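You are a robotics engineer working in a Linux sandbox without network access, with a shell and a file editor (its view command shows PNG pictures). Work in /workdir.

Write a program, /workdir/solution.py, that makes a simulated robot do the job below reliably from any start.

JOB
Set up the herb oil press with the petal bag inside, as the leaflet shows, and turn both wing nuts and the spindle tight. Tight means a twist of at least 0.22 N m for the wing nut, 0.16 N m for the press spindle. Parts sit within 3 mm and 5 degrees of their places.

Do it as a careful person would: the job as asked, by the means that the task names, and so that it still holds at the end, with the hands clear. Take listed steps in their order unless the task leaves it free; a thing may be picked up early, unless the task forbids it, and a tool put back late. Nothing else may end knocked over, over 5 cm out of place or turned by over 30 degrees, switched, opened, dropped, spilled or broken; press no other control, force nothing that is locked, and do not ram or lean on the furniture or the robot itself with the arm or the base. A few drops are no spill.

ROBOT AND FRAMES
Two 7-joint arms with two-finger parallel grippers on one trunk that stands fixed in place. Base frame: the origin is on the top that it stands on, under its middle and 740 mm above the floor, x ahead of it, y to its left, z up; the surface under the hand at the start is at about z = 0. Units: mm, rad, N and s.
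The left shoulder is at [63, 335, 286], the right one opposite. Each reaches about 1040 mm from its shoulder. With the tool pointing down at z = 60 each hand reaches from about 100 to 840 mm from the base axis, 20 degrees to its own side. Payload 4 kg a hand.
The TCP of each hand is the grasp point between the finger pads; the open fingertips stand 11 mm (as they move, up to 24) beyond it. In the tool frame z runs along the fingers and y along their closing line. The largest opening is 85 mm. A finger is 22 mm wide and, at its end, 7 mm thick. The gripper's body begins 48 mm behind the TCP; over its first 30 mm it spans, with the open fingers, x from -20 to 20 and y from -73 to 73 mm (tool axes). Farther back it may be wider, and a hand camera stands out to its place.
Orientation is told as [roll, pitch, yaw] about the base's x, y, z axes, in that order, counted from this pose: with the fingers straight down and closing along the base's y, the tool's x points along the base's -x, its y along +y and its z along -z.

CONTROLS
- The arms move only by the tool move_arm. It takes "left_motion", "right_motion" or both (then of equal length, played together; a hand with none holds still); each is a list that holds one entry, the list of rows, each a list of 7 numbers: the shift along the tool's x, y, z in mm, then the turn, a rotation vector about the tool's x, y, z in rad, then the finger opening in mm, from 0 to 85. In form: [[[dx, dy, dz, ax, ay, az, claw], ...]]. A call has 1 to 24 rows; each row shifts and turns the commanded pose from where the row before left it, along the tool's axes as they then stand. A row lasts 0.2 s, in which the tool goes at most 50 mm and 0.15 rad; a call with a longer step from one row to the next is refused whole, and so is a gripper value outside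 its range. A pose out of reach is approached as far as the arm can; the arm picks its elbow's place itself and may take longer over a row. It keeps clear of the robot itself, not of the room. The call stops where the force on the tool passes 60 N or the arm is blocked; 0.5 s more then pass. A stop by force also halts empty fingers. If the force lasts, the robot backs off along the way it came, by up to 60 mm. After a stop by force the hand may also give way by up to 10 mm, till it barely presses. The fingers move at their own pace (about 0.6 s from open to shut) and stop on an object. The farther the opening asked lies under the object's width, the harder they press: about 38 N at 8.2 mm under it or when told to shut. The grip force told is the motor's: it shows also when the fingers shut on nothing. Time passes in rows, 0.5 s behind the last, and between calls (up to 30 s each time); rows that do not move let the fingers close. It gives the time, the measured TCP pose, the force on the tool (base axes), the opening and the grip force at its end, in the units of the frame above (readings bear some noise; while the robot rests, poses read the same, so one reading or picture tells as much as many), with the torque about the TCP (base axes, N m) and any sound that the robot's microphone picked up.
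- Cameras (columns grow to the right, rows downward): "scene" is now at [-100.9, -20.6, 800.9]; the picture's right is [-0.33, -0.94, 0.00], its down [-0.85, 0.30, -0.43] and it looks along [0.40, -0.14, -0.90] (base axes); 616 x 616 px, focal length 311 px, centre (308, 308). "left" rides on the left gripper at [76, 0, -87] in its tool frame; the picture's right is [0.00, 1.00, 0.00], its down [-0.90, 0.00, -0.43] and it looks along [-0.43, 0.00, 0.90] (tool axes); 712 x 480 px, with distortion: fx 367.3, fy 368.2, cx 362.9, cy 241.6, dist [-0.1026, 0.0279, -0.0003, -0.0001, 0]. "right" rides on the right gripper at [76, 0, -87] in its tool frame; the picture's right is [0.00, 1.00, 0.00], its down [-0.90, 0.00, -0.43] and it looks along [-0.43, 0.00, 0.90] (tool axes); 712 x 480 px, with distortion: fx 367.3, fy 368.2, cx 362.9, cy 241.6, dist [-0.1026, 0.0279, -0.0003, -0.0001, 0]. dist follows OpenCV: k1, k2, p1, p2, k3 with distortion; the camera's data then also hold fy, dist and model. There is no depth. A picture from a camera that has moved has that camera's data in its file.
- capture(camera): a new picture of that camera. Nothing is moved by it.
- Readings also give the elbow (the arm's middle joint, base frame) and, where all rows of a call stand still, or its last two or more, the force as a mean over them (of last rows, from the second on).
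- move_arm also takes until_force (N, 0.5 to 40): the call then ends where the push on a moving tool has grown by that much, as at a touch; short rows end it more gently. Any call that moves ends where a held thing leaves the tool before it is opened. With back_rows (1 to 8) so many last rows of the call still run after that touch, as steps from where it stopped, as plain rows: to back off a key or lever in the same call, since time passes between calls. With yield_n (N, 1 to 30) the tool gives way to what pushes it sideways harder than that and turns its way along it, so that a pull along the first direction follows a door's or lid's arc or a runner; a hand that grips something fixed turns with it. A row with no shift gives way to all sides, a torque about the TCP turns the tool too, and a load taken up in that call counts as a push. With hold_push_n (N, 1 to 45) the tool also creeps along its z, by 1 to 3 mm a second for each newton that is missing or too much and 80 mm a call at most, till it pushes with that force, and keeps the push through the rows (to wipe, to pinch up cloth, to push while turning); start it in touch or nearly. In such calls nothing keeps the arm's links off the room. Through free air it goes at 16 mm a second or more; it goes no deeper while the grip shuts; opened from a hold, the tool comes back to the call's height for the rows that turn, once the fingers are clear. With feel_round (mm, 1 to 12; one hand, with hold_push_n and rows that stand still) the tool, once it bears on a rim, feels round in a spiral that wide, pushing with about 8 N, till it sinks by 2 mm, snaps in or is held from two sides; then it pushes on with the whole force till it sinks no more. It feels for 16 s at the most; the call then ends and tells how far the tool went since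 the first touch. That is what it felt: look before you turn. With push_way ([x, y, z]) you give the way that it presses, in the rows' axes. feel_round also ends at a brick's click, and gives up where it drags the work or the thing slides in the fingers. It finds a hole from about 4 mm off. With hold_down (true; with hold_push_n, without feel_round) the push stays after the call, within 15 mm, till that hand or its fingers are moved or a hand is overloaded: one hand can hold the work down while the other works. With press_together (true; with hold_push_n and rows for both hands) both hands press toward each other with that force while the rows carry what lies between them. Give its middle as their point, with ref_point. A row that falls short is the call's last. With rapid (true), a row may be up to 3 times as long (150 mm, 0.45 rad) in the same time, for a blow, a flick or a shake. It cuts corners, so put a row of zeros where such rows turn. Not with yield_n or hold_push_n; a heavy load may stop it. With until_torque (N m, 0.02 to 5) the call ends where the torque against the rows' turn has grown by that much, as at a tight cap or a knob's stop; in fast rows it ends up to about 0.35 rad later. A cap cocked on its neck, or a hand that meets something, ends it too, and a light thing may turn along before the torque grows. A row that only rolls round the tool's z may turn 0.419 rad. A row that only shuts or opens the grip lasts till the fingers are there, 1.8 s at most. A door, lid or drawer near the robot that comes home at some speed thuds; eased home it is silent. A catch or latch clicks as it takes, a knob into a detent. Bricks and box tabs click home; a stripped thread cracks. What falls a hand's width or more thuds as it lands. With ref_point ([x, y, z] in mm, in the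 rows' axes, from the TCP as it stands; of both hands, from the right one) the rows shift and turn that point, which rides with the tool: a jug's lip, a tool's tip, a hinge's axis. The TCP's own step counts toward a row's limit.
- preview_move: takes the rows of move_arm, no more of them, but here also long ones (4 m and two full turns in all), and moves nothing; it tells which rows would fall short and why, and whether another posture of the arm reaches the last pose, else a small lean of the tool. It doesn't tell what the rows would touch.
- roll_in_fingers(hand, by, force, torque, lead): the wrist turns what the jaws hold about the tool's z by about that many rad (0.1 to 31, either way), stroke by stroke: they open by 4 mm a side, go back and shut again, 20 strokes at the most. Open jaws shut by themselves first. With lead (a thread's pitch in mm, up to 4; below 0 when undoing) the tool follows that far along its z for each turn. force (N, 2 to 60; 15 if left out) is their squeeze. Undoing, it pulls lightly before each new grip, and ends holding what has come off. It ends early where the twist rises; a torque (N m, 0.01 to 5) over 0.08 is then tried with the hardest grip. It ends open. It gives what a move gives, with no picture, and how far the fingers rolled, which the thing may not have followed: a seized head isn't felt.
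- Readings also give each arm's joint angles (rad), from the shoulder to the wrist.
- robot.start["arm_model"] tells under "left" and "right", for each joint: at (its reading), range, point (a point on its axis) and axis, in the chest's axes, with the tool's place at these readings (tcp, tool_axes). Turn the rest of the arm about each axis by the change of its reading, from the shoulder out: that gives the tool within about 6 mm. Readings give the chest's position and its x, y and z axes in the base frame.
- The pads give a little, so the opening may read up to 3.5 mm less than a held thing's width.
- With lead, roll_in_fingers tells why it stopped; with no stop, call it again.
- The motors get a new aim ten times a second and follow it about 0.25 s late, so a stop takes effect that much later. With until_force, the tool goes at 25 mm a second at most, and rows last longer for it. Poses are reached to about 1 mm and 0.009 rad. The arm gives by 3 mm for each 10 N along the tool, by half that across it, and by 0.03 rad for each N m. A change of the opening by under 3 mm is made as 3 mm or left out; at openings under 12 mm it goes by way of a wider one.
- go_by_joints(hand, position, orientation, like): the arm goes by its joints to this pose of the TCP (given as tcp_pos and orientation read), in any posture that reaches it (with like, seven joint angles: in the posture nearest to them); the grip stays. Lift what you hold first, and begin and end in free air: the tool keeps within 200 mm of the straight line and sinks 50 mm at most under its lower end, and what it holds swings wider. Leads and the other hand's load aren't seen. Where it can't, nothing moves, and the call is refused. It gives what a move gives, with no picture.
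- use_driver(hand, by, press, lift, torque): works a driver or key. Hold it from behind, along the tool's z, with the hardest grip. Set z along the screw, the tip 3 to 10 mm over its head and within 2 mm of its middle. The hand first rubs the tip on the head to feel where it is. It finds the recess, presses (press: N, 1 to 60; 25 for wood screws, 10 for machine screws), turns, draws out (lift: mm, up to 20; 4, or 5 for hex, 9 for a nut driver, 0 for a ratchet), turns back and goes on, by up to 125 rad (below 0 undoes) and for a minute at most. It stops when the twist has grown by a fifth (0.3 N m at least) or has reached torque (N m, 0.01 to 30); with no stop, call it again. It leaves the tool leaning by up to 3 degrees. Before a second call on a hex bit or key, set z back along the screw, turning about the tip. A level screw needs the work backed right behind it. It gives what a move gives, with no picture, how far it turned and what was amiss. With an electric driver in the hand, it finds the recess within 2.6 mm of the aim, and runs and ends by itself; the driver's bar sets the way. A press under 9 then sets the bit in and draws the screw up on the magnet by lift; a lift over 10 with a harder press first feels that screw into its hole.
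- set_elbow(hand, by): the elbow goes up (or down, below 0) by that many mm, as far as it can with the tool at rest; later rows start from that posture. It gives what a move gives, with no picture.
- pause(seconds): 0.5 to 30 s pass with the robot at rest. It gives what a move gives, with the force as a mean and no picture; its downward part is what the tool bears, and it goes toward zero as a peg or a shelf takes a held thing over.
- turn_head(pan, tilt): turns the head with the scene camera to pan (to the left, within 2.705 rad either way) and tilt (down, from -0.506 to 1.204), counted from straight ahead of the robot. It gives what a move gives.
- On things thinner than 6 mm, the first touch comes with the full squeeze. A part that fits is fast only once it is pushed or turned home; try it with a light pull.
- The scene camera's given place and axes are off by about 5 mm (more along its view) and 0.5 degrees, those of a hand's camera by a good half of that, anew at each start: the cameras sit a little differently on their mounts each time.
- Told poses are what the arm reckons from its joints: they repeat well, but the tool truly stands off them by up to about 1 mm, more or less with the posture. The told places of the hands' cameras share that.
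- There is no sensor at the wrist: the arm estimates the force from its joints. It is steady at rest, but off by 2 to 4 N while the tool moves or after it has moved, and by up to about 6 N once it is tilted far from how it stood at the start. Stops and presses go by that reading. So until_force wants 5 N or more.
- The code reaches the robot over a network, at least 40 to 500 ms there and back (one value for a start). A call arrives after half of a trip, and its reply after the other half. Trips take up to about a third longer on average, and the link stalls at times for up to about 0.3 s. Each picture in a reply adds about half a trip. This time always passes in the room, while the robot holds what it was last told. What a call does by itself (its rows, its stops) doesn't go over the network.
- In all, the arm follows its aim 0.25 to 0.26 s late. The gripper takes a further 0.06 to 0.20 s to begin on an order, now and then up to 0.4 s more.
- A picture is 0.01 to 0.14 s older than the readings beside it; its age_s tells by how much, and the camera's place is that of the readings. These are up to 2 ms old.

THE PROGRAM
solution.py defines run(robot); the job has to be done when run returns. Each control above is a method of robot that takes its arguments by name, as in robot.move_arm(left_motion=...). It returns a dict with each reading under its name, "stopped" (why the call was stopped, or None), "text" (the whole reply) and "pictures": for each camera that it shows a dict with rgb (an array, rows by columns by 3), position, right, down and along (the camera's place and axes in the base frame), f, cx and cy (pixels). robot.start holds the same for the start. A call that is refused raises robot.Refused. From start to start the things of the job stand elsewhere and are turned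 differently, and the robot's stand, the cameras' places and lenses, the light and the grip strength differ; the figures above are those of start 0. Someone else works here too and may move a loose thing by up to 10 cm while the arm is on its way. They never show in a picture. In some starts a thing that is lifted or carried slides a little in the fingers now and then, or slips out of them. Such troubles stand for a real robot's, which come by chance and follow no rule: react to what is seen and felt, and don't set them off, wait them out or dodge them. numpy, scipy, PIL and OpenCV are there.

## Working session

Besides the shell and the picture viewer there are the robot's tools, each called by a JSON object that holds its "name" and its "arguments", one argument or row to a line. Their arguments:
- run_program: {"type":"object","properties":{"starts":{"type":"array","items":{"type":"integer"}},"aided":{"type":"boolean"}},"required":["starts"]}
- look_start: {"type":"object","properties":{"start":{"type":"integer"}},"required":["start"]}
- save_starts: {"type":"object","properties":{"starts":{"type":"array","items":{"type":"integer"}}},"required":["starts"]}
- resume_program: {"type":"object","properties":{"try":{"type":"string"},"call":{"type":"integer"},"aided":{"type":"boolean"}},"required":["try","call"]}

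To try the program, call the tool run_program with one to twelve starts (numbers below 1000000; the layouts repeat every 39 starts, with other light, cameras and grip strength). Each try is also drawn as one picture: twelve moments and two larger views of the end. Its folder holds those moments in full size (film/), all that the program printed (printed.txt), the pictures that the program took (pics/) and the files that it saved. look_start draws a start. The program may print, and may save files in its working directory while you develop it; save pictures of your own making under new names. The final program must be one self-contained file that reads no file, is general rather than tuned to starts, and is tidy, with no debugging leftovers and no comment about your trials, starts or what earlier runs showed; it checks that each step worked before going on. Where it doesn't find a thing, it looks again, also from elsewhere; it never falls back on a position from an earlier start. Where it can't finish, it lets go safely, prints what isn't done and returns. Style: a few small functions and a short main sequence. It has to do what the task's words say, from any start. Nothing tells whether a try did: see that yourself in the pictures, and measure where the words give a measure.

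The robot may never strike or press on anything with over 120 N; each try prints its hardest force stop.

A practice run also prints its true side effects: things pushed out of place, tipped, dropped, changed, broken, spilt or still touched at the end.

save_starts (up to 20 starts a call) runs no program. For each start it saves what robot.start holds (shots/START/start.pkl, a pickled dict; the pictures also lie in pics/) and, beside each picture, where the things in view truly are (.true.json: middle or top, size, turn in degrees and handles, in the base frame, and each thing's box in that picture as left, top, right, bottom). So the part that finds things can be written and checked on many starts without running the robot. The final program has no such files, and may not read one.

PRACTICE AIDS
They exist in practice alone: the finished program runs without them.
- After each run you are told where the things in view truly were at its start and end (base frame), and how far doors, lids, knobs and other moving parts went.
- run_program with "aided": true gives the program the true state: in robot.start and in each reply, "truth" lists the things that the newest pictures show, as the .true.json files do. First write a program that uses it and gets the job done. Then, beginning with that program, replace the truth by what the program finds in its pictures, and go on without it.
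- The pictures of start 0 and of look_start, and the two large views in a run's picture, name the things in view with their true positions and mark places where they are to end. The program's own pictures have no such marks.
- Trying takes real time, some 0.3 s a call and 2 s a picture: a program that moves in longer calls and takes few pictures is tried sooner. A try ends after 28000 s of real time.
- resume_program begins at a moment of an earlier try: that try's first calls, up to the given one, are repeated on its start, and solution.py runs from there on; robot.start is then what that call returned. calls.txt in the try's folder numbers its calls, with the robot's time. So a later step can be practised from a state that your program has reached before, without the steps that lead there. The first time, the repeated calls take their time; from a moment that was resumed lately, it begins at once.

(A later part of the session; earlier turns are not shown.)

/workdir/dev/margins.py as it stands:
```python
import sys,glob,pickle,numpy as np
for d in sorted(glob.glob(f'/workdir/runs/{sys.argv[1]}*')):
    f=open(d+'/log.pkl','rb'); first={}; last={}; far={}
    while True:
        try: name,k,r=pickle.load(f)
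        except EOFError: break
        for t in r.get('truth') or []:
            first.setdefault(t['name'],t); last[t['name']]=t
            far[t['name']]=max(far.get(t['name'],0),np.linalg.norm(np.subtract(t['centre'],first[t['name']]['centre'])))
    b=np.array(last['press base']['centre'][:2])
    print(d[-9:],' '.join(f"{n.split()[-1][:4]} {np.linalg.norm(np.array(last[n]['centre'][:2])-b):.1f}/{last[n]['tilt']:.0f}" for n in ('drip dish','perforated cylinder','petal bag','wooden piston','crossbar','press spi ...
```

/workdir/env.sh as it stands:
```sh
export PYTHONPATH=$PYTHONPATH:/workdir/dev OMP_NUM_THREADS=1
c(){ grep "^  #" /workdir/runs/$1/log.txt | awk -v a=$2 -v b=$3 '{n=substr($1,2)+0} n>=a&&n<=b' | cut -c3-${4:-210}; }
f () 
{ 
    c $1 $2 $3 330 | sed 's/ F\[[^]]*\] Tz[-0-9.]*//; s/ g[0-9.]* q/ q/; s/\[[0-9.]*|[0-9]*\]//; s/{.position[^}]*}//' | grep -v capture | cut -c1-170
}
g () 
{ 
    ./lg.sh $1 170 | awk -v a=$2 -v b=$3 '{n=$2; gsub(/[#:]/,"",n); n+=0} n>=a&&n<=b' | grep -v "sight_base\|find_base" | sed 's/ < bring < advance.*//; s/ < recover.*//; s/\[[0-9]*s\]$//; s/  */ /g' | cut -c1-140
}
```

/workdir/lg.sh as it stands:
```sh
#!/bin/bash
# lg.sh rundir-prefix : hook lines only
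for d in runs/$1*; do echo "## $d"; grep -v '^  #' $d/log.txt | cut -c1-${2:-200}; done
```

```bash
cd /workdir && . ./env.sh && ls runs | tail -15 && python dev/margins.py 049 && ./lg.sh 049 130 | grep "^##\|TROUBLE" | head -60; grep -c "leant on" runs/049*/log.txt
```

```text
047_start5029
047_start5030
047_start5058
049_start5005
049_start5026
049_start7001
049_start7002
049_start7003
049_start7004
049_start7005
049_start7006
049_start7007
049_start7008
049_start7009
049_start7010
start5005 dish 0.0/0 cyli 0.0/0 bag 1.0/0 pist 1.4/0 cros 0.0/0 spin 0.0/0 | moved presb 0 screb 1 dishb 1 presl 0
start5026 dish 1.0/0 cyli 1.0/0 bag 1.0/0 pist 1.0/0 cros 0.0/0 spin 0.0/0 | moved presb 0 screb 0 dishb 0 presl 0
start7001 dish 1.4/0 cyli 1.0/0 bag 0.0/0 pist 1.0/0 cros 1.0/0 spin 1.0/0 | moved presb 0 screb 0 dishb 0 presl 0
start7002 dish 1.0/0 cyli 1.0/0 bag 1.0/0 pist 1.4/0 cros 0.0/0 spin 0.0/0 | moved presb 0 screb 1 dishb 1 presl 0
start7003 dish 1.4/0 cyli 1.4/0 bag 1.0/0 pist 1.0/0 cros 0.0/0 spin 0.0/0 | moved presb 0 screb 1 dishb 1 presl 0
start7004 dish 0.0/0 cyli 1.0/0 bag 1.4/0 pist 1.0/0 cros 1.0/0 spin 1.0/0 | moved presb 1 screb 0 dishb 1 presl 0
start7005 dish 0.0/0 cyli 1.0/0 bag 1.0/0 pist 1.0/0 cros 0.0/0 spin 0.0/0 | moved presb 0 screb 0 dishb 0 presl 0
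start7006 dish 1.0/0 cyli 1.4/0 bag 1.0/0 pist 0.0/0 cros 1.4/0 spin 1.4/0 | moved presb 0 screb 0 dishb 6 presl 0
start7007 dish 1.0/0 cyli 1.0/0 bag 1.0/0 pist 1.4/0 cros 0.0/0 spin 0.0/0 | moved presb 0 screb 1 dishb 0 presl 0
start7008 dish 1.0/0 cyli 1.0/0 bag 2.0/180 pist 1.0/0 cros 1.0/0 spin 1.0/0 | moved presb 0 screb 1 dishb 1 presl 0
start7009 dish 0.0/0 cyli 0.0/0 bag 1.0/0 pist 1.4/0 cros 1.4/0 spin 1.4/0 | moved presb 0 screb 1 dishb 0 presl 0
start7010 dish 1.0/0 cyli 2.0/0 bag 1.4/0 pist 3.0/0 cros 1.0/0 spin 1.0/0 | moved presb 0 screb 1 dishb 1 presl 0
## runs/049_start5005
TROUBLE #257: the fingers did not get the nut @ pick < make_move < bring < advance < carry_out
TROUBLE #354: the right arm did not get through: stopped in row 4 (right hand): the held thing left the tool; the commanded pose i
TROUBLE #556: the left arm did not get through: stopped in row 4 (left hand): the held thing left the tool; the commanded pose is 
## runs/049_start5026
TROUBLE #380: the left arm did not get through: stopped in row 1 (left hand): the held thing left the tool; the commanded pose is 
## runs/049_start7001
## runs/049_start7002
TROUBLE #70: the fingers did not get the dish @ pick < make_move < bring < advance < carry_out
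TROUBLE #481: the nut is not where it was @ inspect < push_clear < bring < advance < carry_out
## runs/049_start7003
TROUBLE #135: the bag has slipped out of the fingers @ check_grasp < put_in < make_move < bring < advance < carry_out
TROUBLE #164: the fingers did not get the bag @ pick < make_move < bring < advance < carry_out
TROUBLE #187: the fingers did not get the bag @ pick < make_move < bring < advance < carry_out
TROUBLE #207: something is in the way of the bag @ reach_for < pick < make_move < bring < advance < carry_out
TROUBLE #230: the fingers did not get the bag @ pick < make_move < bring < advance < carry_out
TROUBLE #258: the fingers did not get the bag @ pick < make_move < bring < advance < carry_out
TROUBLE #369: the right arm did not get through: stopped in row 4 (right hand): the held thing left the tool; the commanded pose i
TROUBLE #426: the right arm has no clear way @ way < travel < go < set_down < make_move < bring < advance < carry_out
TROUBLE #429: the right arm has no clear way @ way < travel < go < set_down < put_aside < let_go < recover < carry_out
TROUBLE #430: the right arm has no clear way @ way < travel < go < set_down < put_aside < let_go < recover < carry_out
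TROUBLE #431: the right arm has no clear way @ way < travel < go < set_down < put_aside < let_go < recover < carry_out
TROUBLE #612: the nut has tilted in the fingers @ check_grasp < set_down < make_move < bring < advance < carry_out
TROUBLE #709: the right arm did not get through: stopped in row 14 (right hand): the held thing left the tool; the commanded pose 
## runs/049_start7004
TROUBLE #102: no bag was seen @ bring < advance < carry_out < _run_code < _run_module_as_main
TROUBLE #192: the piston is not where it was @ inspect < bring < advance < carry_out
TROUBLE #579: the fingers did not get the nut @ pick < make_move < bring < advance < carry_out
TROUBLE #697: the left arm did not get through: stopped in row 8 (left hand): the held thing left the tool; the commanded pose is 
## runs/049_start7005
TROUBLE #279: the sleeve does not go in @ lower < put_in < make_move < bring < advance < carry_out
TROUBLE #532: the left arm did not get through: stopped in row 4 (left hand): the held thing left the tool; the commanded pose is 
## runs/049_start7006
## runs/049_start7007
TROUBLE #68: the dish is not where it was @ inspect < bring < advance < carry_out
## runs/049_start7008
TROUBLE #293: the left arm did not get through: stopped in row 4 (left hand): the held thing left the tool; the commanded pose is 
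TROUBLE #476: the nut has slipped out of the fingers @ sink < lower < set_down < make_move < bring < advance < carry_out
## runs/049_start7009
## runs/049_start7010
runs/049_start5005/log.txt:0
runs/049_start5026/log.txt:0
runs/049_start7001/log.txt:0
runs/049_start7002/log.txt:0
runs/049_start7003/log.txt:0
runs/049_start7004/log.txt:0
runs/049_start7005/log.txt:0
runs/049_start7006/log.txt:0
runs/049_start7007/log.txt:0
runs/049_start7008/log.txt:0
runs/049_start7009/log.txt:0
runs/049_start7010/log.txt:0
```

```bash
cd /workdir && . ./env.sh && g 049_start7010 50 175 | cut -c1-200 | head -90
```

```text
get_ready #60 cro[ 273 -507 23] dis[178 100 19] pis[304 214 32] bag[303 45 27] nut[ 389 -455 19] nut[ 327 -447 18] cyl[377 167 42] spi[ 321 
next_move #60 dish fit 4 right w4.5/20.5 tilt 4>8 to [ 238. -147. 12.] 
inspect #64 dish [181. 98. 22.] err[ 0.7 0.3 -0.3] t0/0 moved 3.7 sup 0.75 
next_move #64 dish fit 4 right w4.5/20.5 tilt 0>0 to [ 238. -147. 12.] 
pick #72 op 4.4 [181. 98. 67.] err[0.5 0.9 0.3] t0/0 
check_grasp #74 [ 238. -147. 59.] err[-0. 1.3 -1. ] t0/0 sup 0.73 SLID [0. 0. 0.] [-0. 0. -0.] 
lower #78 calls 4 off [ 0.2 0.2 -1. ] F[-0.3 0. 3.1] [ 239. -146. 25.] err[-0.5 1.6 -0.4] t0/0 
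confirm #81 [ 239. -146. 25.] err[-0.1 1.9 0.4] t0/0 local [-0.7 0.3 0. ] 
carry_out #81 ==== dish done t=144.7 real=183 
next_move #81 cylinder fit 5 left w58/74 tilt 1>0 to [ 239. -147. 16.] 
inspect #100 cylinder [379. 166. 42.] err[-1. 0.4 0.6] t0/0 moved 2.2 sup 0.78 
next_move #100 cylinder fit 3 left w58/74 tilt 0>0 to [ 239. -147. 16.] 
pick #106 op 58.0 [378. 166. 87.] err[-0.8 0. 0.7] t0/0 
check_grasp #110 [ 240. -148. 85.] err[-0.4 0.9 0.9] t0/0 sup 0.85 SLID [ 0. -0. -0.] [ 0. 0. -0.] 
lower #114 calls 4 off [-0.1 0.1 -0.5] F[ 0.3 -0.3 -1. ] [ 237. -146. 48.] err[0.1 0.9 0.5] t0/0 
confirm #117 [ 237. -146. 48.] err[-0.4 1. -0. ] t0/0 local [-0.4 -0.5 0. ] 
carry_out #117 ==== cylinder done t=196.5 real=240 
next_move #117 bag fit 3 right w45/61 tilt 2>0 to [ 237. -146. 68.] 
inspect #126 bag [307. 45. 27.] err[0.6 0.6 0.1] t0/0 moved 3.2 sup 0.83 
next_move #126 bag fit 1 right w45/61 tilt 0>0 to [ 237. -146. 68.] 
pick #135 op 44.8 [308. 44. 72.] err[0.6 0.5 0.3] t0/0 
check_grasp #137 [ 234. -147. 128.] err[-0.7 0.1 1.3] t0/0 sup 0.86 SLID [-1.1 0. -0.4] [-0. 0. 0.] 
lower #141 calls 4 off [ 0.4 0. -4.7] F[-0.8 -0.1 3.1] [ 239. -147. 82.] err[-0.4 0.2 1.8] t0/0 
confirm #144 [ 239. -144. 40.] err[0.1 1.6 0.5] t0/0 local [-2.4 0.9 0. ] 
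confirm #149 [ 238. -148. 40.] err[ 1.1 1.5 -0. ] t0/0 local [ 0.9 -0.5 0. ] 
carry_out #149 ==== bag done t=251.5 real=294 
next_move #149 piston fit 6 left w20/36 tilt 1>0 to [ 238. -146. 58.] 
inspect #164 piston [306. 214. 33.] err[-0.3 1.8 0.6] t0/0 moved 2.2 sup 0.84 
next_move #164 piston fit 5 left w20/36 tilt 0>0 to [ 238. -146. 58.] 
pick #174 op 20.0 [305. 214. 77.] err[-0.9 0.7 0.4] t0/0 
```

```bash
cd /workdir && . ./env.sh && g 049_start7003 405 470 | cut -c1-220 | head -70
```

```text
look_again #415 nut[ 361 -322 19] nut[ 187 -411 20] spi[ 358 -377 50] cro[ 346 -546 14] 
next_move #415 crossbar fit 17 right w30/46 tilt 28>15 to [ 236. -148. 111.] 
inspect #420 crossbar [ 347. -546. 13.] err[-1.7 1.5 0.4] t25/25 moved 1.0 sup 0.86 
next_move #420 crossbar stand 24 right w32/48 tilt 11>14 to [480. 176. 0.] 
pick #426 op 31.5 [ 347. -546. 59.] err[-1.1 -1.2 0.2] t24/26 
TROUBLE #426: the right arm has no clear way @ way < travel < go < set_down < make_move
TROUBLE #429: the right arm has no clear way @ way < travel < go < set_down < put_aside < let_go
TROUBLE #430: the right arm has no clear way @ way < travel < go < set_down < put_aside < let_go
TROUBLE #431: the right arm has no clear way @ way < travel < go < set_down < put_aside < let_go
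```

```bash
cd /workdir && . ./env.sh && g 049_start7010 174 190 | cut -c1-220 | head; echo; g 049_start7003 431 520 | cut -c1-220 | head -40; f 049_start7003 420 440 | cut -c1-200
```

```text
pick #174 op 20.0 [305. 214. 77.] err[-0.9 0.7 0.4] t0/0 
check_grasp #178 [ 239. -146. 132.] err[-0.9 -0.2 0.9] t0/0 sup 0.64 SLID [0. 0. 0.] [-0. 0. -0.] 
lower #183 calls 5 off [0.2 0.5 1. ] F[-0.8 -0.4 -0.6] [ 238. -144. 81.] err[-0.4 0.8 0.2] t0/0 
confirm #186 [ 238. -144. 80.] err[-0.3 1.3 -0.6] t0/0 local [-2. 0.4 0. ] 
carry_out #186 ==== piston done t=304.5 real=354 
next_move #186 sleeve fit 5 right w18/34 tilt 8>8 to [ 237. -216. 60.] 

TROUBLE #431: the right arm has no clear way @ way < travel < go < set_down < put_aside < let_go
look_again #476 nut[ 361 -322 19] nut[ 187 -411 20] spi[ 358 -377 50] cro[ 346 -548 17] 
next_move #476 crossbar fit 19 right w30/46 tilt 28>15 to [ 236. -148. 111.] 
inspect #481 crossbar [ 347. -546. 13.] err[-1.4 0.9 0.4] t25/25 moved 3.8 sup 0.86 
next_move #481 crossbar fit 20 right w30/46 tilt 28>15 to [ 236. -148. 111.] 
pick #496 op 30.1 [ 347. -546. 58.] err[-0.9 0.1 -0.8] t27/25 
check_grasp #501 [ 237. -149. 177.] err[-0.3 -0.6 -0.1] t0/2 sup 0.90 SLID [-0. 0. -0.] [ 0. -0. 0.] 
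check_grasp #507 [ 237. -149. 155.] err[-0.2 0.2 -1.5] t0/2 sup 0.82 SLID [0. 0. 0.] [ 0. -0. 0.] 
lower #512 calls 11 off [0.7 0.2 5.3] F[ 0.3 0.3 -2.6] [ 238. -149. 123.] err[-0.1 -0.6 -1.9] t2/5 
confirm #515 [ 238. -147. 118.] err[ 0.3 0.6 -7.4] t0/5 local [-2.1 1.1 0. ] 
carry_out #515 ==== crossbar done t=991.3 real=1079 
next_move #515 nut fit 8 right w18/34 tilt 24>23 to [ 236. -220. 131.] 
#421 t808.4 r 6  p[346.5,-559.0,79.4] o[-0.188,-0.009,3.084] op48.0/48.3 q[-0.7,0.6,0.1,2.0,-0.3,0.8,1.0]   
#423 t811.6 r 10 {'until_force': 8} p[347.0,-551.5,35.5] o[-0.171,0.0,3.081] op48.0/48.3 q[-0.7,0.6,0.1,2.0,-0.3,0.6,1.0]   
#424 t812.5 r 1  p[347.4,-550.9,36.3] o[-0.178,-0.009,3.089] op48.0/48.3 q[-0.7,0.6,0.1,2.0,-0.3,0.6,1.0]   
#425 t813.8 r 1  p[348.0,-551.4,36.0] o[-0.176,-0.009,3.089] op20.0/31.5 q[-0.7,0.7,0.1,2.0,-0.3,0.6,1.0]   
#426 t815.3 r 4  p[347.6,-550.3,81.7] o[-0.176,-0.009,3.084] op20.0/31.5 q[-0.7,0.5,0.1,2.0,-0.3,0.8,1.0]   
#427 t818.0 l 1  p[463.1,334.2,450.2] o[-0.002,0.002,-3.138] op85.0/85.0 q[0.4,0.2,0.6,1.2,-0.1,1.8,0.1]   
#428 t818.9 l 1  p[463.0,334.2,450.2] o[-0.002,0.002,-3.138] op85.0/85.0 q[0.4,0.2,0.6,1.2,-0.1,1.8,0.1]   
#429 t821.2 r 8  p[346.9,-550.8,200.3] o[-0.178,-0.007,3.084] op20.0/31.5 q[-0.6,0.3,0.2,1.8,-0.2,1.1,0.9]   
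#430 t824.0 r 1  p[346.9,-550.9,201.7] o[-0.178,-0.007,3.084] op20.0/31.5 q[-0.6,0.3,0.2,1.8,-0.2,1.1,0.9]   
#431 t826.8 r 1  p[347.4,-550.8,201.9] o[-0.178,-0.009,3.084] op20.0/31.5 q[-0.6,0.3,0.2,1.8,-0.2,1.1,0.9]   
#432 t834.0 r 24 {'until_force': 6} p[346.3,-551.4,84.6] o[-0.178,-0.009,3.084] op20.0/31.5 q[-0.7,0.5,0.2,2.0,-0.3,0.8,1.0]   
#433 t837.0 r 12 {'until_force': 6} p[347.2,-551.7,39.3] o[-0.176,-0.009,3.084] op20.0/31.5 q[-0.7,0.6,0.1,2.0,-0.3,0.6,1.0] stopped in row 11 (right hand): the force on 
#434 t838.2 r 1  p[347.2,-551.5,39.1] o[-0.176,-0.007,3.084] op42.0/42.0 q[-0.7,0.6,0.1,2.0,-0.3,0.6,1.0]   
#435 t839.3 r 1  p[347.2,-551.6,39.1] o[-0.176,-0.007,3.084] op50.0/50.0 q[-0.7,0.6,0.1,2.0,-0.3,0.6,1.0]   
#436 t840.6 r 3  p[347.0,-559.5,83.7] o[-0.176,-0.007,3.084] op50.0/50.0 q[-0.7,0.6,0.1,2.0,-0.3,0.8,1.0]   
#437 t844.3 r 11  p[336.6,-229.8,229.5] o[-0.012,-0.054,2.873] op85.0/85.0 q[0.3,0.1,-0.0,2.0,-0.0,1.1,-0.6]   
#438 t845.7 r 3  p[236.6,-147.6,261.2] o[-0.002,0.001,2.766] op85.0/85.0 q[0.5,-0.1,-0.3,2.1,-0.0,1.1,-1.1]   
#440 t851.2 r 18  p[236.6,-147.8,258.7] o[-0.003,0.002,-1.115] op85.0/85.0 q[0.6,-0.1,-0.2,2.1,-0.0,1.1,1.3]   
```

```bash
cd /workdir && cat src/05_job.py
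```

```text
# ---------------------------------------------------------------- finding things

def views_round(room, arm, centre, height, aside, rolls):
    """Pictures from above a place, with the hand rolled to several sides of it."""
    heading, views = np.arctan2(*(centre - arm.shoulder)[1::-1]) + np.pi, []
    arm.opening = WIDE_OPEN
    for roll in rolls:
        tool = pose((*centre[:2], height), (heading + roll) * Z) @ DOWN @ pose(aside * X)
        if arm.reaches(tool) and np.min(room.gaps(arm, tool, hand_spheres(WIDE_OPEN))) > 15:
            room.go(arm, tool)
            views.append(arm.look())
    return views


def overview(room, centre):
    return views_round(room, nearest_arm(room, centre), centre, 313, 60, (-2.1, 0, 2.1))


def head_view(robot, pan=0.0):
    robot.turn_head(pan=pan, tilt=1.1)
    return View(robot.capture(camera="scene")["pictures"]["scene"])


def get_ready(robot, arms):
    """Finds the table, the base and the boards, and how the hands' cameras truly sit; then the parts."""
    for arm in arms:
        arm.unfold()
    for pan in (0.0, 0.3, -0.3):
        room = read_scene(head_view(robot, pan))
        room.arms, first_guess, views = arms, room.base.pose, []
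        room.things += [Thing("column", pose((*place[:2], 0))) for place in (0 * Z, *(arm.shoulder for arm in arms))]
        for arm, board in zip(arms, sorted(room.all("board"), key=lambda board: -board.middle[1])):
            views += overview(room, board.middle + 50 * X)
            if not calibrate(views_round(room, arm, room.base.middle, 200, 0, (2.25, 0.75, -0.75, -2.25)), room.base):
                break
        else:
            for thing in room.all("board", "leaflet"):
                thing.pose = pose((room.base.pose - first_guess)[:3, 3]) @ thing.pose
            find_fixtures(views, room)
            find_walls(views, room)
            identify(room, views)
            return room
    raise Trouble("the press base was not found")


def find_base(room):
    """Makes sure of the base's place, and looks for it with the head if it is not there."""
    for span in (12, 30):
        arm = nearest_arm(room, room.base.middle)
        views = views_round(room, arm, room.base.middle, 260, 0, (-1.2, 1.2))
        base = refit(room.base, views, room, span)
        if support(base, views, room.obstacles(room.base)) > 0.55:
            return room.relocate(room.base, base.pose)
        room.go(arm, arm.home)
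        seen = read_scene(head_view(arm.robot)).base.pose
        room.relocate(room.base, max(spins(seen, 2), key=lambda frame: frame[:3, 0] @ room.base.pose[:3, 0]))
    raise Trouble("the press base is not to be found any more")


def look_again(room, kind, hints):
    """Looks for parts that are not where they were: about the hints and the boards, then all over the table."""
    inside = np.array([(220, room.right + 200, 0), (room.back - 220, room.left - 200, 0)])
    rounds = [[*hints, *(board.middle + 50 * X for board in room.all("board"))],
              [room.base.middle], grid(inside[:, 0], np.linspace(*inside[:, 1], 4), [0])]
    views = []
    for centres in rounds:
        for centre in sorted(np.clip(centres, *inside), key=lambda centre: -centre[1]):
            views += overview(room, centre)
        find_fixtures(views, room)
        for thing in room.loose(*PARTS):
            near = nearest_views(views, thing.middle, room)
            if not (near and convincing(refit(thing, near, room, 3), near, room, 1, thing)):
                room.things.remove(thing)
        identify(room, views)
        if room.loose(kind):
            return
    raise Trouble(f"no {kind} is to be seen")


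def close_views(room, arm, thing):
    """Pictures of a thing from two sides."""
    views, arm.opening = [], WIDE_OPEN
    for _ in range(2):
        room.go(arm, viewpoint(room, arm, thing, views))
        views.append(arm.look())
    return views


def inspect(room, arm, thing):
    """Looks at a thing from near by and fits it closely."""
    views = close_views(room, arm, thing)
    frame = fit_closely(thing, views, room) if thing.kind in PARTS else refit(thing, views, room, 6, UPRIGHT).pose
    if not convincing(thing.at(frame), views, room, 0.85, thing):
        raise Trouble(f"the {thing.kind} is not where it was")
    thing.pose = frame
    return views


# ---------------------------------------------------------------- picking up and putting down

def holding(arm):
    return arm.load is not None and arm.read("opening") > arm.opening + 1.5


def leaning_in_holder(room, spindle, views):
    """The spindle's pose in the holder.  With its knob off the middle it leans, and a straight grip would jam it."""
    holder = refit(room.all("holder")[0], views, room, 3, UPRIGHT)
    off = (spindle.middle - holder.middle) * (1, 1, 0)
    if np.linalg.norm(off) < 2.2:
        return spindle.pose
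    lever = spindle.prisms[-1].corners[:, 2].mean() - HOLDER_TOP / 2
    return pose(holder.middle, np.cross(Z, off) / lever) @ pose(-holder.middle - off) @ spindle.pose


def reach_for(arm, thing, goal):
    """Brings the open fingers gently to a grasp, and off the ground if they bear on it: closing, they would dig in."""
    unloaded = arm.read("force")[2]
    arm.move(line(arm.tool, backed(goal, 25), 5) + line(backed(goal, 25), goal, 5), until_force=8)
    if apart(arm.tool, goal) > 4:
        raise Trouble(f"something is in the way of the {thing.kind}")
    arm.settle(goal)
    bearing = arm.read("force")[2] - unloaded
    if bearing > 8:
        arm.follow([raised(arm.tool, 1 + bearing / 4)])


def pick(room, load, views):
    arm, thing = load.arm, load.thing
    thing.pose, arm.opening = load.origin, load.opening
    room.go(arm, backed(thing.pose @ load.grasp, APPROACH))
    last = arm.look()
    if not convincing(refit(thing, [last], room, 3, UPRIGHT), [last], room, 0.7, thing):
        raise Trouble(f"the {thing.kind} has been moved")
    freedom = FREE if lean(thing.pose) > 1e-3 else UPRIGHT
    thing.pose = refine(thing, thing.pose, [*views, last], room.obstacles(thing), freedom)
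    if thing.kind == "spindle" and apart(thing.pose, room.all("holder")[0].pose) < 9:
        thing.pose = leaning_in_holder(room, thing, [*views, last])
    goal = ideal = thing.pose @ load.grasp
    if np.min(room.gaps(arm, ideal, BULK, thing)) < 0:
        goal = pose(ideal[:3, 3], arm.tool[:3, :3])
    if load.hold.skew:      # a lying nut's lower wing is only caught by a fingertip that slides on the ground
        goal = raised(goal, -1)
    reach_for(arm, thing, goal)
    width = arm.grip(load.hold.width - load.hold.squeeze)
    tolerance = 3 + load.hold.width / 25 + 4 * (load.hold.steepest < 0)
    if abs(width - load.hold.width) > tolerance or width < arm.opening + 1.5:
        raise Trouble(f"the fingers did not get the {thing.kind}")
    off = inverse(ideal) @ arm.tool      # the pads bring the thing into line, all but along and about their faces
    grasp = load.grasp @ pose(off[:3, 3] * (1, 0, 1), rotation(off) * Y)
    arm.load = replace(load, origin=thing.pose, grasp=grasp, opening=width)
    arm.straight(raised(arm.tool, APPROACH), 12)


def spindle_cant(spindle, tool, view, others):
    """The turn by which the spindle's short knob sits askew between the pads, as far as its shank shows it."""
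    pivot = pose(moved(spindle.pose, spindle.prisms[-1].corners).mean(0), tool[:3, :3])
    turns = np.array([pivot @ pose(turn=cant * X) @ inverse(pivot) for cant in np.linspace(-0.24, 0.24, 25)])
    shank, knob = (Thing("spindle", spindle.pose, prisms) for prisms in (spindle.prisms[:1], spindle.prisms[1:]))
    found, length = edge_support(shank, turns @ spindle.pose, IN_PLACE, [view], [knob, *others], 0.7)
    shares = (found / np.maximum(length, 30))[:, 0]
    return turns[shares.argmax()] if shares.max() > max(0.55, shares[11:14].max() + 0.25) else pose()


def check_grasp(room, arm, view):
    """Sees whether the held thing has slid or tilted between the pads, and corrects the grasp."""
    load, tool = arm.load, arm.tool
    if not holding(arm):
        raise Trouble(f"the {load.thing.kind} has slipped out of the fingers")
    thing, others, pads = load.thing, room.obstacles(load.thing), tool @ pose((fingertip(load.opening) - 10) * Z)
    thing.pose = tool @ inverse(load.grasp)
    slides = grid(np.arange(-12, 13, 1.5), [0], np.arange(-6, 25, 1.5)) @ tool[:3, :3].T
    across = tool[:3, 1]      # an offset this way is the camera's own error: it is fitted, but not believed
    freedom = np.array([(*across, 0, 0, 0), (*tool[:3, 0], 0, 0, 0), (*tool[:3, 2], 0, 0, 0), (0, 0, 0, *across)])
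    fits = [best_fit(thing, [(0, thing.pose)], [view], others, freedom[:1])]
    for tilts, twists in (([0], freedom[:3]), (np.linspace(-1.1, 1.1, 23), freedom)):
        turns = np.array([pads @ pose(turn=tilt * Y) @ inverse(pads) @ fits[0].pose for tilt in tilts])
        guesses = [(0, fits[0].pose), *best_frames(thing, turns, slides, [view], others, 1, 4)]
        fits.append(best_fit(thing, guesses, [view], others, twists))
    kept, slid, tilted = fits
    has_tilted = (np.linalg.norm(rotation(inverse(thing.pose) @ tilted.pose)) > 0.17
                  and all(clearly_better(tilted, fit, view, others) for fit in (kept, slid)))
    fit = tilted if has_tilted else slid if clearly_better(slid, kept, view, others) else kept
    cant = spindle_cant(fit, tool, view, others) if thing.kind == "spindle" else pose()
    thing.pose = pose((thing.middle - fit.middle) @ across * across) @ cant @ fit.pose
    load.grasp = inverse(thing.pose) @ tool
    if has_tilted:
        raise Trouble(f"the {thing.kind} has tilted in the fingers")


def probes(tool):
    """Offsets at which a mouth is sought.  They reach farther along the pads' faces, most of all in a slanted grasp."""
    lattice = grid(np.arange(-4, 5), np.arange(-2, 3)) @ [(1.7, 0), (0.85, 1.5)]
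    nearest = np.argsort(np.linalg.norm(lattice / (3 if lean(tool) > 0.2 else 1.4, 1), axis=1))
    across = unit(tool[:3, 1] * (1, 1, 0))
    return lattice[[nearest[0], *nearest[:15]]] @ [np.cross(across, Z), across]


def sink(arm, goal, step):
    """Goes straight down to a goal till the held thing bears on something; tells how far above the goal that is."""
    above = raised(goal, arm.tool[2, 3] - goal[2, 3] + 1)
    arm.move([above] * (apart(above, arm.tool) > 1.3) + line(above, goal, step), until_force=6)
    if not holding(arm):
        raise Trouble(f"the {arm.load.thing.kind} has slipped out of the fingers")
    return arm.tool[2, 3] - goal[2, 3]


def lower(room, arm, place, mouth):
    """Lowers the held thing till it rests; if it catches at the mouth above its place, tries round about."""
    load = arm.load
    near_enough, beyond = (max(2.5, mouth / 3), 4) if mouth else (5, 15)
    for probe in probes(place @ load.grasp) if mouth else [0 * Z] * 3:
        goal = pose(probe) @ place @ load.grasp
        arm.straight(raised(goal, max(arm.tool[2, 3] - goal[2, 3], mouth + 4)), 15)
        if sink(arm, raised(goal, mouth + 4), 5) < 2.5:
            arm.settle(raised(goal, mouth + 4), inverse(load.grasp)[:3, 3])
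            if near_enough < sink(arm, raised(goal, -beyond), 3 + 2 * (mouth > 50)) - beyond < mouth - 4:
                arm.feel_down()
            if arm.tool[2, 3] - goal[2, 3] < near_enough:
                return
        arm.straight(raised(arm.tool, max(goal[2, 3] + mouth - arm.tool[2, 3], 0) + 8), 10)
        check_grasp(room, arm, arm.look())
    raise Trouble(f"the {load.thing.kind} does not go in")


def release(arm):
    load = arm.load
    load.thing.pose, arm.load = arm.tool @ inverse(load.grasp), None
    arm.grip(load.hold.width + 10)


def withdraw(arm):
    arm.straight(backed(arm.tool, APPROACH), 15)


def set_down(room, arm, place):
    mouth = HOLDER_TOP * (apart(place, room.all("holder")[0].pose) < 8)
    room.go(arm, raised(place @ arm.load.grasp, mouth + HOVER))
    check_grasp(room, arm, arm.look())
    lower(room, arm, place, mouth)
    room.laid_at.append(place[:3, 3])
    release(arm)
    withdraw(arm)


def resting_places(room, thing, frame, purpose):
    """Where a thing that lay at a frame may be put down: the poses, their costs, and the height to come from."""
    if (purpose, thing.kind) == ("stand", "spindle"):
        return spins(room.all("holder")[0].pose), 0, HOLDER_TOP + HOVER
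    return *free_places(room, thing, attitude_for(thing, frame, purpose)), HOVER


def put_aside(room, arm, failures):
    """Puts the held thing down on free ground: on its foot if that can be done and has not failed."""
    load = arm.load
    load.thing.pose = arm.tool @ inverse(load.grasp)
    arm.straight(raised(arm.tool, max(1, POST_TOP + 25 - moved(load.thing.pose, load.thing.corners)[:, 2].min())), 15)
    for frame, purpose in ((load.origin, "stand"), (load.origin, "shift"), (load.thing.pose, "shift"))[failures:]:
        cost, place = best_place(room, load, *resting_places(room, load.thing, frame, purpose))
        if np.isfinite(cost):
            return set_down(room, arm, place)


def let_go(room, arm):
    """Frees a hand after a trouble: what it still holds is put aside, or else let go where it comes to rest."""
    for failures in range(3):
        if holding(arm):
            with suppress(*SETBACKS):
                put_aside(room, arm, failures)
    if holding(arm):
        arm.move(line(arm.tool, raised(arm.tool, 25 - arm.tool[2, 3]), 5), until_force=6)
    if arm.load:
        release(arm)
    arm.grip(max(arm.opening, arm.read("opening") + 8))
    arm.move(line(arm.tool, backed(arm.tool, APPROACH * (arm.tool[2, 3] < 200)), 15))


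# ---------------------------------------------------------------- the steps of the leaflet

@dataclass
class Step:
    """A part and the heights of its foot: at the end, where it is lowered to, and where it meets what takes it."""
    name: str
    kind: str
    seat: float
    rest: float
    mouth: float
    x: float = 0.0
    pitch: float = 0.0


STEPS = [
    Step("the drip dish into the base's ring", "dish", 12, 12, 16.5),
    Step("the cylinder into the dish", "cylinder", 16, 16, 22),
    Step("the petal bag into the cylinder", "bag", 22, 68, 80),
    Step("the piston onto the bag", "piston", 58, 58, 80),
    *(Step("a sleeve onto a post", "sleeve", SHOULDER_TOP, SHOULDER_TOP, POST_TOP, x) for x in (POST_X, -POST_X)),
    Step("the crossbar onto the sleeves", "crossbar", 111, 111, POST_TOP),
    *(Step("a wing nut onto a post, tight", "nut", 124.5, 131.5, POST_TOP, x, 1.25) for x in (POST_X, -POST_X)),
    Step("the spindle into the crossbar, tight", "spindle", 104.5, 120.5, 125, 0, 4),
]


def place_for(room, step, height):
    place = room.base.pose @ pose((step.x, 0, height))
    if step.kind == "piston":
        place[:2, 3] = (place[:2, 3] + room.all("cylinder")[0].middle[:2]) / 2
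    return place


def in_press(room, thing, step, highest):
    """Whether a part stands straight on a step's axis, between its seat and a height; the bag has more play."""
    local, play = inverse(place_for(room, step, 0)) @ thing.pose, 3 if step.kind == "bag" else 1
    x, y, z = moved(local, [thing.centre])[0] - thing.centre
    return np.hypot(x, y) < 2 + play and step.seat - 3 < z < highest + 3 and local[2, 2] > np.cos(0.08 * play)


@dataclass
class Move:
    """A part's next move: into the press ("fit"), onto its foot ("stand"), or as it lies to elsewhere ("shift")."""
    purpose: str
    cost: float
    load: Load
    place: np.ndarray


DETOURS = {"fit": 0, "stand": 6, "shift": 18}      # about what the moves cost that have to follow


def cost_to_stand(room, thing, frame):
    """What it would cost to stand a part up if it lay at a frame."""
    lying = thing.at(frame)
    room = replace(room, things=[lying if other is thing else other for other in room.things])
    return best_plan(room, lying, "stand", *resting_places(room, lying, frame, "stand"))[0]


def best_lay(room, load, places, costs, rise):
    """Where to lay a part down so that it is easily stood up, as (cost over that of the handiest place, pose)."""
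    best, costs = (np.inf, None), costs - best_place(room, load, places, costs, rise)[0]
    for _ in range(10):
        cost, place = best_place(room, load, places, costs, rise)
        if cost + 1 >= best[0]:
            break
        cost += np.clip(cost_to_stand(room, load.thing, place) - 16, 0, 20)
        best = min(best, (cost, place), key=lambda option: option[0])
        near = np.linalg.norm((places - place)[:, :3, 3], axis=1) < 80
        costs[near & (places[:, :3, 2] @ place[:3, 2] > 0.9)] = np.inf
    return best


def plan_move(room, thing, step, purpose):
    if thing.round:
        thing.pose = thing.pose @ pose(turn=level_bearing(thing.pose) * Z)
    if purpose == "fit":
        places = spins(place_for(room, step, step.rest), 2 if thing.kind == "crossbar" else 24)
        targets = places, 0, step.mouth - step.rest + HOVER
    else:
        targets = resting_places(room, thing, thing.pose, purpose)
    cost, load, place = best_plan(room, thing, purpose, *targets)
    if load and place[2, 2] < 0.6:
        extra, place = best_lay(room, load, *targets)
        cost += extra
    shifts = sum(count for (*_, tried), count in room.tried.items() if tried == purpose == "shift")
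    return Move(purpose, cost + DETOURS[purpose] + 2 * shifts, load, place)


def next_move(room, things, step):
    """The best move for one of these things; if none can be grasped, one that takes a neighbour out of the way."""
    best = Move("", np.inf, None, None)
    for purpose, thing in product(DETOURS, things):
        if best.cost > DETOURS[purpose] + 7:
            best = min(best, plan_move(room, thing, step, purpose), key=lambda move: move.cost)
    for other in sorted(room.loose(*PARTS), key=lambda other: apart(other.pose, things[0].pose)):
        in_the_way = other not in things and np.linalg.norm(other.middle - things[0].middle) < other.radius + 80
        if in_the_way and not best.load:
            best = plan_move(room, other, step, "shift")
    return best


def sight_base(room, view):
    """Corrects the base's place by a picture from just above it."""
    base = refit(room.base, [view], room, 6, UPRIGHT)
    if not convincing(base, [view], room, 0.85, room.base):
        raise Trouble("the press base has been moved")
    room.relocate(room.base, base.pose)


def confirm(room, arm, thing, step, height):
    """Draws the hand back and sees whether a part stands in the press at a height; if not, finds out how it stands."""
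    withdraw(arm)
    place, others = place_for(room, step, height), room.obstacles(thing)
    thing.pose = place @ pose(turn=rotation(inverse(place) @ thing.pose)[2] * Z)
    view = arm.look()
    sight_base(room, view)
    place = place_for(room, step, height)
    frames, shifts = spins(place, 36 if step.pitch else 2), grid((-1, 0, 1), (-1, 0, 1), [0])
    fit = best_fit(thing, best_frames(thing, frames, shifts, [view], others, 1, 2), [view], others, FLAT)
    if convincing(fit, [view], room, 0.85, thing) and in_press(room, fit, step, height):
        thing.pose = fit.pose
    else:
        inspect(room, arm, thing)


def start_thread(arm, axis, pitch):
    """Gives a gripped wing nut or spindle a first stroke about its axis, with a light push."""
    grasp, angles = inverse(axis) @ arm.tool, np.linspace(0, 1.3, 11)
    arm.move([axis @ pose(-(1 + pitch * angle / (2 * np.pi)) * Z, -angle * Z) @ grasp for angle in angles],
             until_torque=STROKE_TWIST)


def put_in(room, arm, step, place):
    """Lowers the held part into the press; the spindle's thread is started before it is let go."""
    load, mouth, spin = arm.load, step.mouth - step.rest, inverse(place_for(room, step, step.rest)) @ place
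    room.go(arm, raised(place @ load.grasp, mouth + HOVER))
    view = arm.look()
    check_grasp(room, arm, view)
    sight_base(room, view)
    lower(room, arm, place_for(room, step, step.rest) @ spin, mouth)
    if step.kind == "spindle":
        start_thread(arm, arm.tool @ inverse(load.grasp), step.pitch)
    release(arm)
    confirm(room, arm, load.thing, step, step.rest if step.pitch else step.seat)


def come_down(room, thing, at, headings, opening):
    """Brings the nearer hand straight down to a part in the press, at the heading that suits its wrist."""
    tools = np.array([pose(at, heading * Z) @ DOWN for heading in headings])
    arms = [arm for arm in room.arms if arm.reaches(tools).any()]
    if not arms:
        raise Trouble(f"the {thing.kind} is out of reach")
    arm = min(arms, key=lambda arm: apart(arm.tool, tools[0]))
    tool, arm.opening = tools[np.abs(arm.joints(tools)[:, 5] + 0.7).argmin()], opening
    room.go(arm, backed(tool, 35))
    arm.move(line(arm.tool, tool, 5), until_force=8)
    if apart(arm.tool, tool) > 4:
        raise Trouble(f"something is in the way of the {thing.kind}")
    return arm, tool


def centre_bag(room, bag, step):
    """If the bag has landed off the middle, draws it there with the shut fingertips on its top."""
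    for _ in range(3):
        top = place_for(room, step, step.seat + bag.corners[:, 2].max())[:3, 3]
        off = (top - bag.middle) * (1, 1, 0)
        if np.linalg.norm(off) < 1.8 or not in_press(room, bag, step, step.seat):
            return
        clear_of_posts = yaw_of(room.base.pose) + np.pi / 4 + np.arange(4) * np.pi / 2
        arm, _ = come_down(room, bag, top - off + (fingertip(0) - 1) * Z, clear_of_posts, 0)
        pressed = raised(arm.tool, -1.5)
        arm.follow([pressed, pressed, *line(pressed, pose(off + 1.2 * unit(off)) @ pressed, 1.5)])
        confirm(room, arm, bag, step, step.seat)


def push_clear(room, thing):
    """Pushes a part that no grasp reaches out of its tight spot, and finds it again."""
    inspect(room, nearest_arm(room, thing.middle), thing)
    _, arm, tool, way = plan_push(room, thing)
    if not arm:
        raise Trouble(f"the {thing.kind} cannot be grasped")
    arm.opening = 0
    room.go(arm, raised(tool, APPROACH))
    if not arm.move(line(arm.tool, tool, 5), until_force=8):
        arm.move(line(arm.tool, pose(PUSH * way) @ tool, 4), until_force=8)
    arm.straight(raised(arm.tool, APPROACH), 15)
    room.things.remove(thing)
    look_again(room, thing.kind, [arm.tool[:3, 3]])


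def make_move(room, move, step, views):
    pick(room, move.load, views)
    if move.purpose == "fit":
        put_in(room, move.load.arm, step, move.place)
    else:
        set_down(room, move.load.arm, move.place)


def bring(room, step):
    """Makes one move with a part that a step needs.  It is planned again after a close look, and noted as tried."""
    if not room.loose(step.kind):
        raise Trouble(f"no {step.kind} was seen")
    move = next_move(room, room.loose(step.kind), step)
    if not move.load:
        return push_clear(room, room.loose(step.kind)[0])
    arm, thing = move.load.arm, move.load.thing
    try:
        if (move.purpose, thing.kind) == ("stand", "spindle"):
            inspect(room, arm, room.all("holder")[0])
        views = inspect(room, arm, thing)
        closer = next_move(room, [thing], step) if thing.kind == step.kind else plan_move(room, thing, step, "shift")
        if closer.load and closer.load.thing is thing:
            move = closer
            make_move(room, move, step, views)
    finally:
        room.tried[move.load.arm, move.load.hold.width, move.purpose] += 1


# ---------------------------------------------------------------- turning tight

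STROKE = (-1.7, 1.6)            # the last joint's angles between which the fingers drive a wing nut
NUT_LOOSE, NUT_CLEAR = 21, 48   # openings: round the hub without pinching it, and clear of the wings
WING_LEVER = 0.043              # m: the twist on a wing nut for each newton with which it presses the fingers apart
STROKE_TWIST, NUT_TWIST, SPINDLE_TWIST = 0.33, 0.42, 0.25      # above what is asked: the torque is only estimated


def twist_rises(arm):
    """Goes on in small steps from where a stroke met resistance; tells whether the nut is tight.

    The twist is the mean of two estimates: the rise of the arm's torque, and how hard the wings part the fingers.
    """
    torques = []
    for _ in range(20):
        torques.append(arm.read("torque")[2])
        if (torques[-1] - min(torques) + WING_LEVER * arm.read("grasp_force")) / 2 > NUT_TWIST:
            return True
        arm.roll(0.035)
    return False


def turn_nut(arm, hold, pitch):
    """Starts a wing nut in a firm grip, then drives it by its wings, half a turn at a time, till it is tight."""
    if abs(arm.grip(hold.width - hold.squeeze) - hold.width) > 3:
        raise Trouble("the fingers did not get the wing nut's hub")
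    start_thread(arm, arm.tool @ DOWN, pitch)
    arm.grip(NUT_LOOSE)
    for _ in range(24):
        if arm.roll(max(0.05, STROKE[1] - arm.present_joints()[5]), until_torque=STROKE_TWIST) and twist_rises(arm):
            arm.opening = NUT_LOOSE + 13
            return arm.roll(-0.5)
        if arm.present_joints()[5] > STROKE[1] - 0.1:
            arm.opening = NUT_CLEAR
            arm.roll(STROKE[0] - STROKE[1], then=NUT_LOOSE)
    raise Trouble("the wing nut does not get tight")


def turn_spindle(arm, pitch):
    for _ in range(6):
        stopped = arm.call("roll_in_fingers", hand=arm.name, by=12.5, force=10, torque=SPINDLE_TWIST, lead=pitch)
        arm.opening = float(arm.read("opening"))
        if stopped and "torque" in stopped:
            return
        if stopped:
            break
    raise Trouble("the spindle does not get tight")


def tighten(room, thing, step):
    """Takes a started wing nut or spindle between the fingers and turns it tight."""
    hold = HOLDS[thing.kind][0]
    tips = place_for(room, step, 0)[:3, 3] * (1, 1, 0) + (thing.pose[2, 3] + hold.low) * Z
    headings = yaw_of(thing.pose) - np.pi / 2 + np.array(hold.bearings or np.arange(12) * np.pi / 6)
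    arm, tool = come_down(room, thing, tips + fingertip(hold.width) * Z, headings, hold.width + 12)
    arm.settle(tool)
    if thing.kind == "nut":
        turn_nut(arm, hold, step.pitch)
    else:
        turn_spindle(arm, step.pitch)
    confirm(room, arm, thing, step, step.seat)


# ---------------------------------------------------------------- the job

def advance(room, step):
    """Does the next thing that a step needs; tells whether the step is done."""
    highest = step.rest if step.pitch else step.seat
    thing = next((thing for thing in room.loose(step.kind) if in_press(room, thing, step, highest)), None)
    if thing is None:
        bring(room, step)
        return False
    if step.pitch:
        tighten(room, thing, step)
    elif step.kind == "bag":
        centre_bag(room, thing, step)
    if in_press(room, thing, step, step.seat):
        room.fitted.append(thing)
    return thing in room.fitted


def found_in_press(room, thing, step):
    """Looks whether a part that was last known above a step's place stands there, at any height."""
    if np.linalg.norm((thing.middle - place_for(room, step, 0)[:3, 3])[:2]) > 15:
        return False
    views, others = close_views(room, nearest_arm(room, thing.middle), thing), room.obstacles(thing)
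    frames = np.vstack([spins(place_for(room, step, height), 1 if thing.round else 36 if step.pitch else 2)
                        for height in np.arange(step.seat, step.mouth, 3)])
    guesses = best_frames(thing, frames, grid(*[(-1, 0, 1)] * 3), views, others, 1, 3)
    fit = best_fit(thing, guesses, views, others, UPRIGHT)
    found = convincing(fit, views, room, 1.15, thing)
    thing.pose = fit.pose if found else thing.pose
    return found


def recover(room, step):
    """Frees the hands, and finds out where the base and the step's parts are now."""
    hints = [arm.tool[:3, 3] for arm in room.arms if apart(arm.tool, arm.home) > 30]
    for arm in room.arms:
        let_go(room, arm)
    find_base(room)
    if not any(found_in_press(room, thing, step) for thing in room.loose(step.kind)):
        look_again(room, step.kind, hints)


def carry_out(room, step):
    """Works at a step till it is done, and recovers from troubles on the way."""
    room.tried, room.laid_at = Counter(), []
    troubles, troubled = 0, False
    for _ in range(30):
        try:
            if troubled:
                recover(room, step)
            if advance(room, step):
                return
            troubled = False
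        except SETBACKS:
            troubles, troubled = troubles + 1, True
            if troubles > 11:
                raise
    raise Trouble(f"the {step.kind} does not stay in its place")


def clear_hands(room):
    for arm in room.arms:
        with suppress(*SETBACKS):
            let_go(room, arm)
            room.go(arm, arm.home)


def run(robot):
    room, open_steps = None, list(STEPS)
    try:
        room = get_ready(robot, [Arm(robot, name) for name in ("left", "right")])
        while open_steps:
            carry_out(room, open_steps[0])
            open_steps.pop(0)
        print("The press is set up; both wing nuts and the spindle are tight.")
    except SETBACKS as trouble:
        print(f"Stopped because {trouble}. Not done: {'; '.join(step.name for step in open_steps)}.")
    if room:
        clear_hands(room)
```

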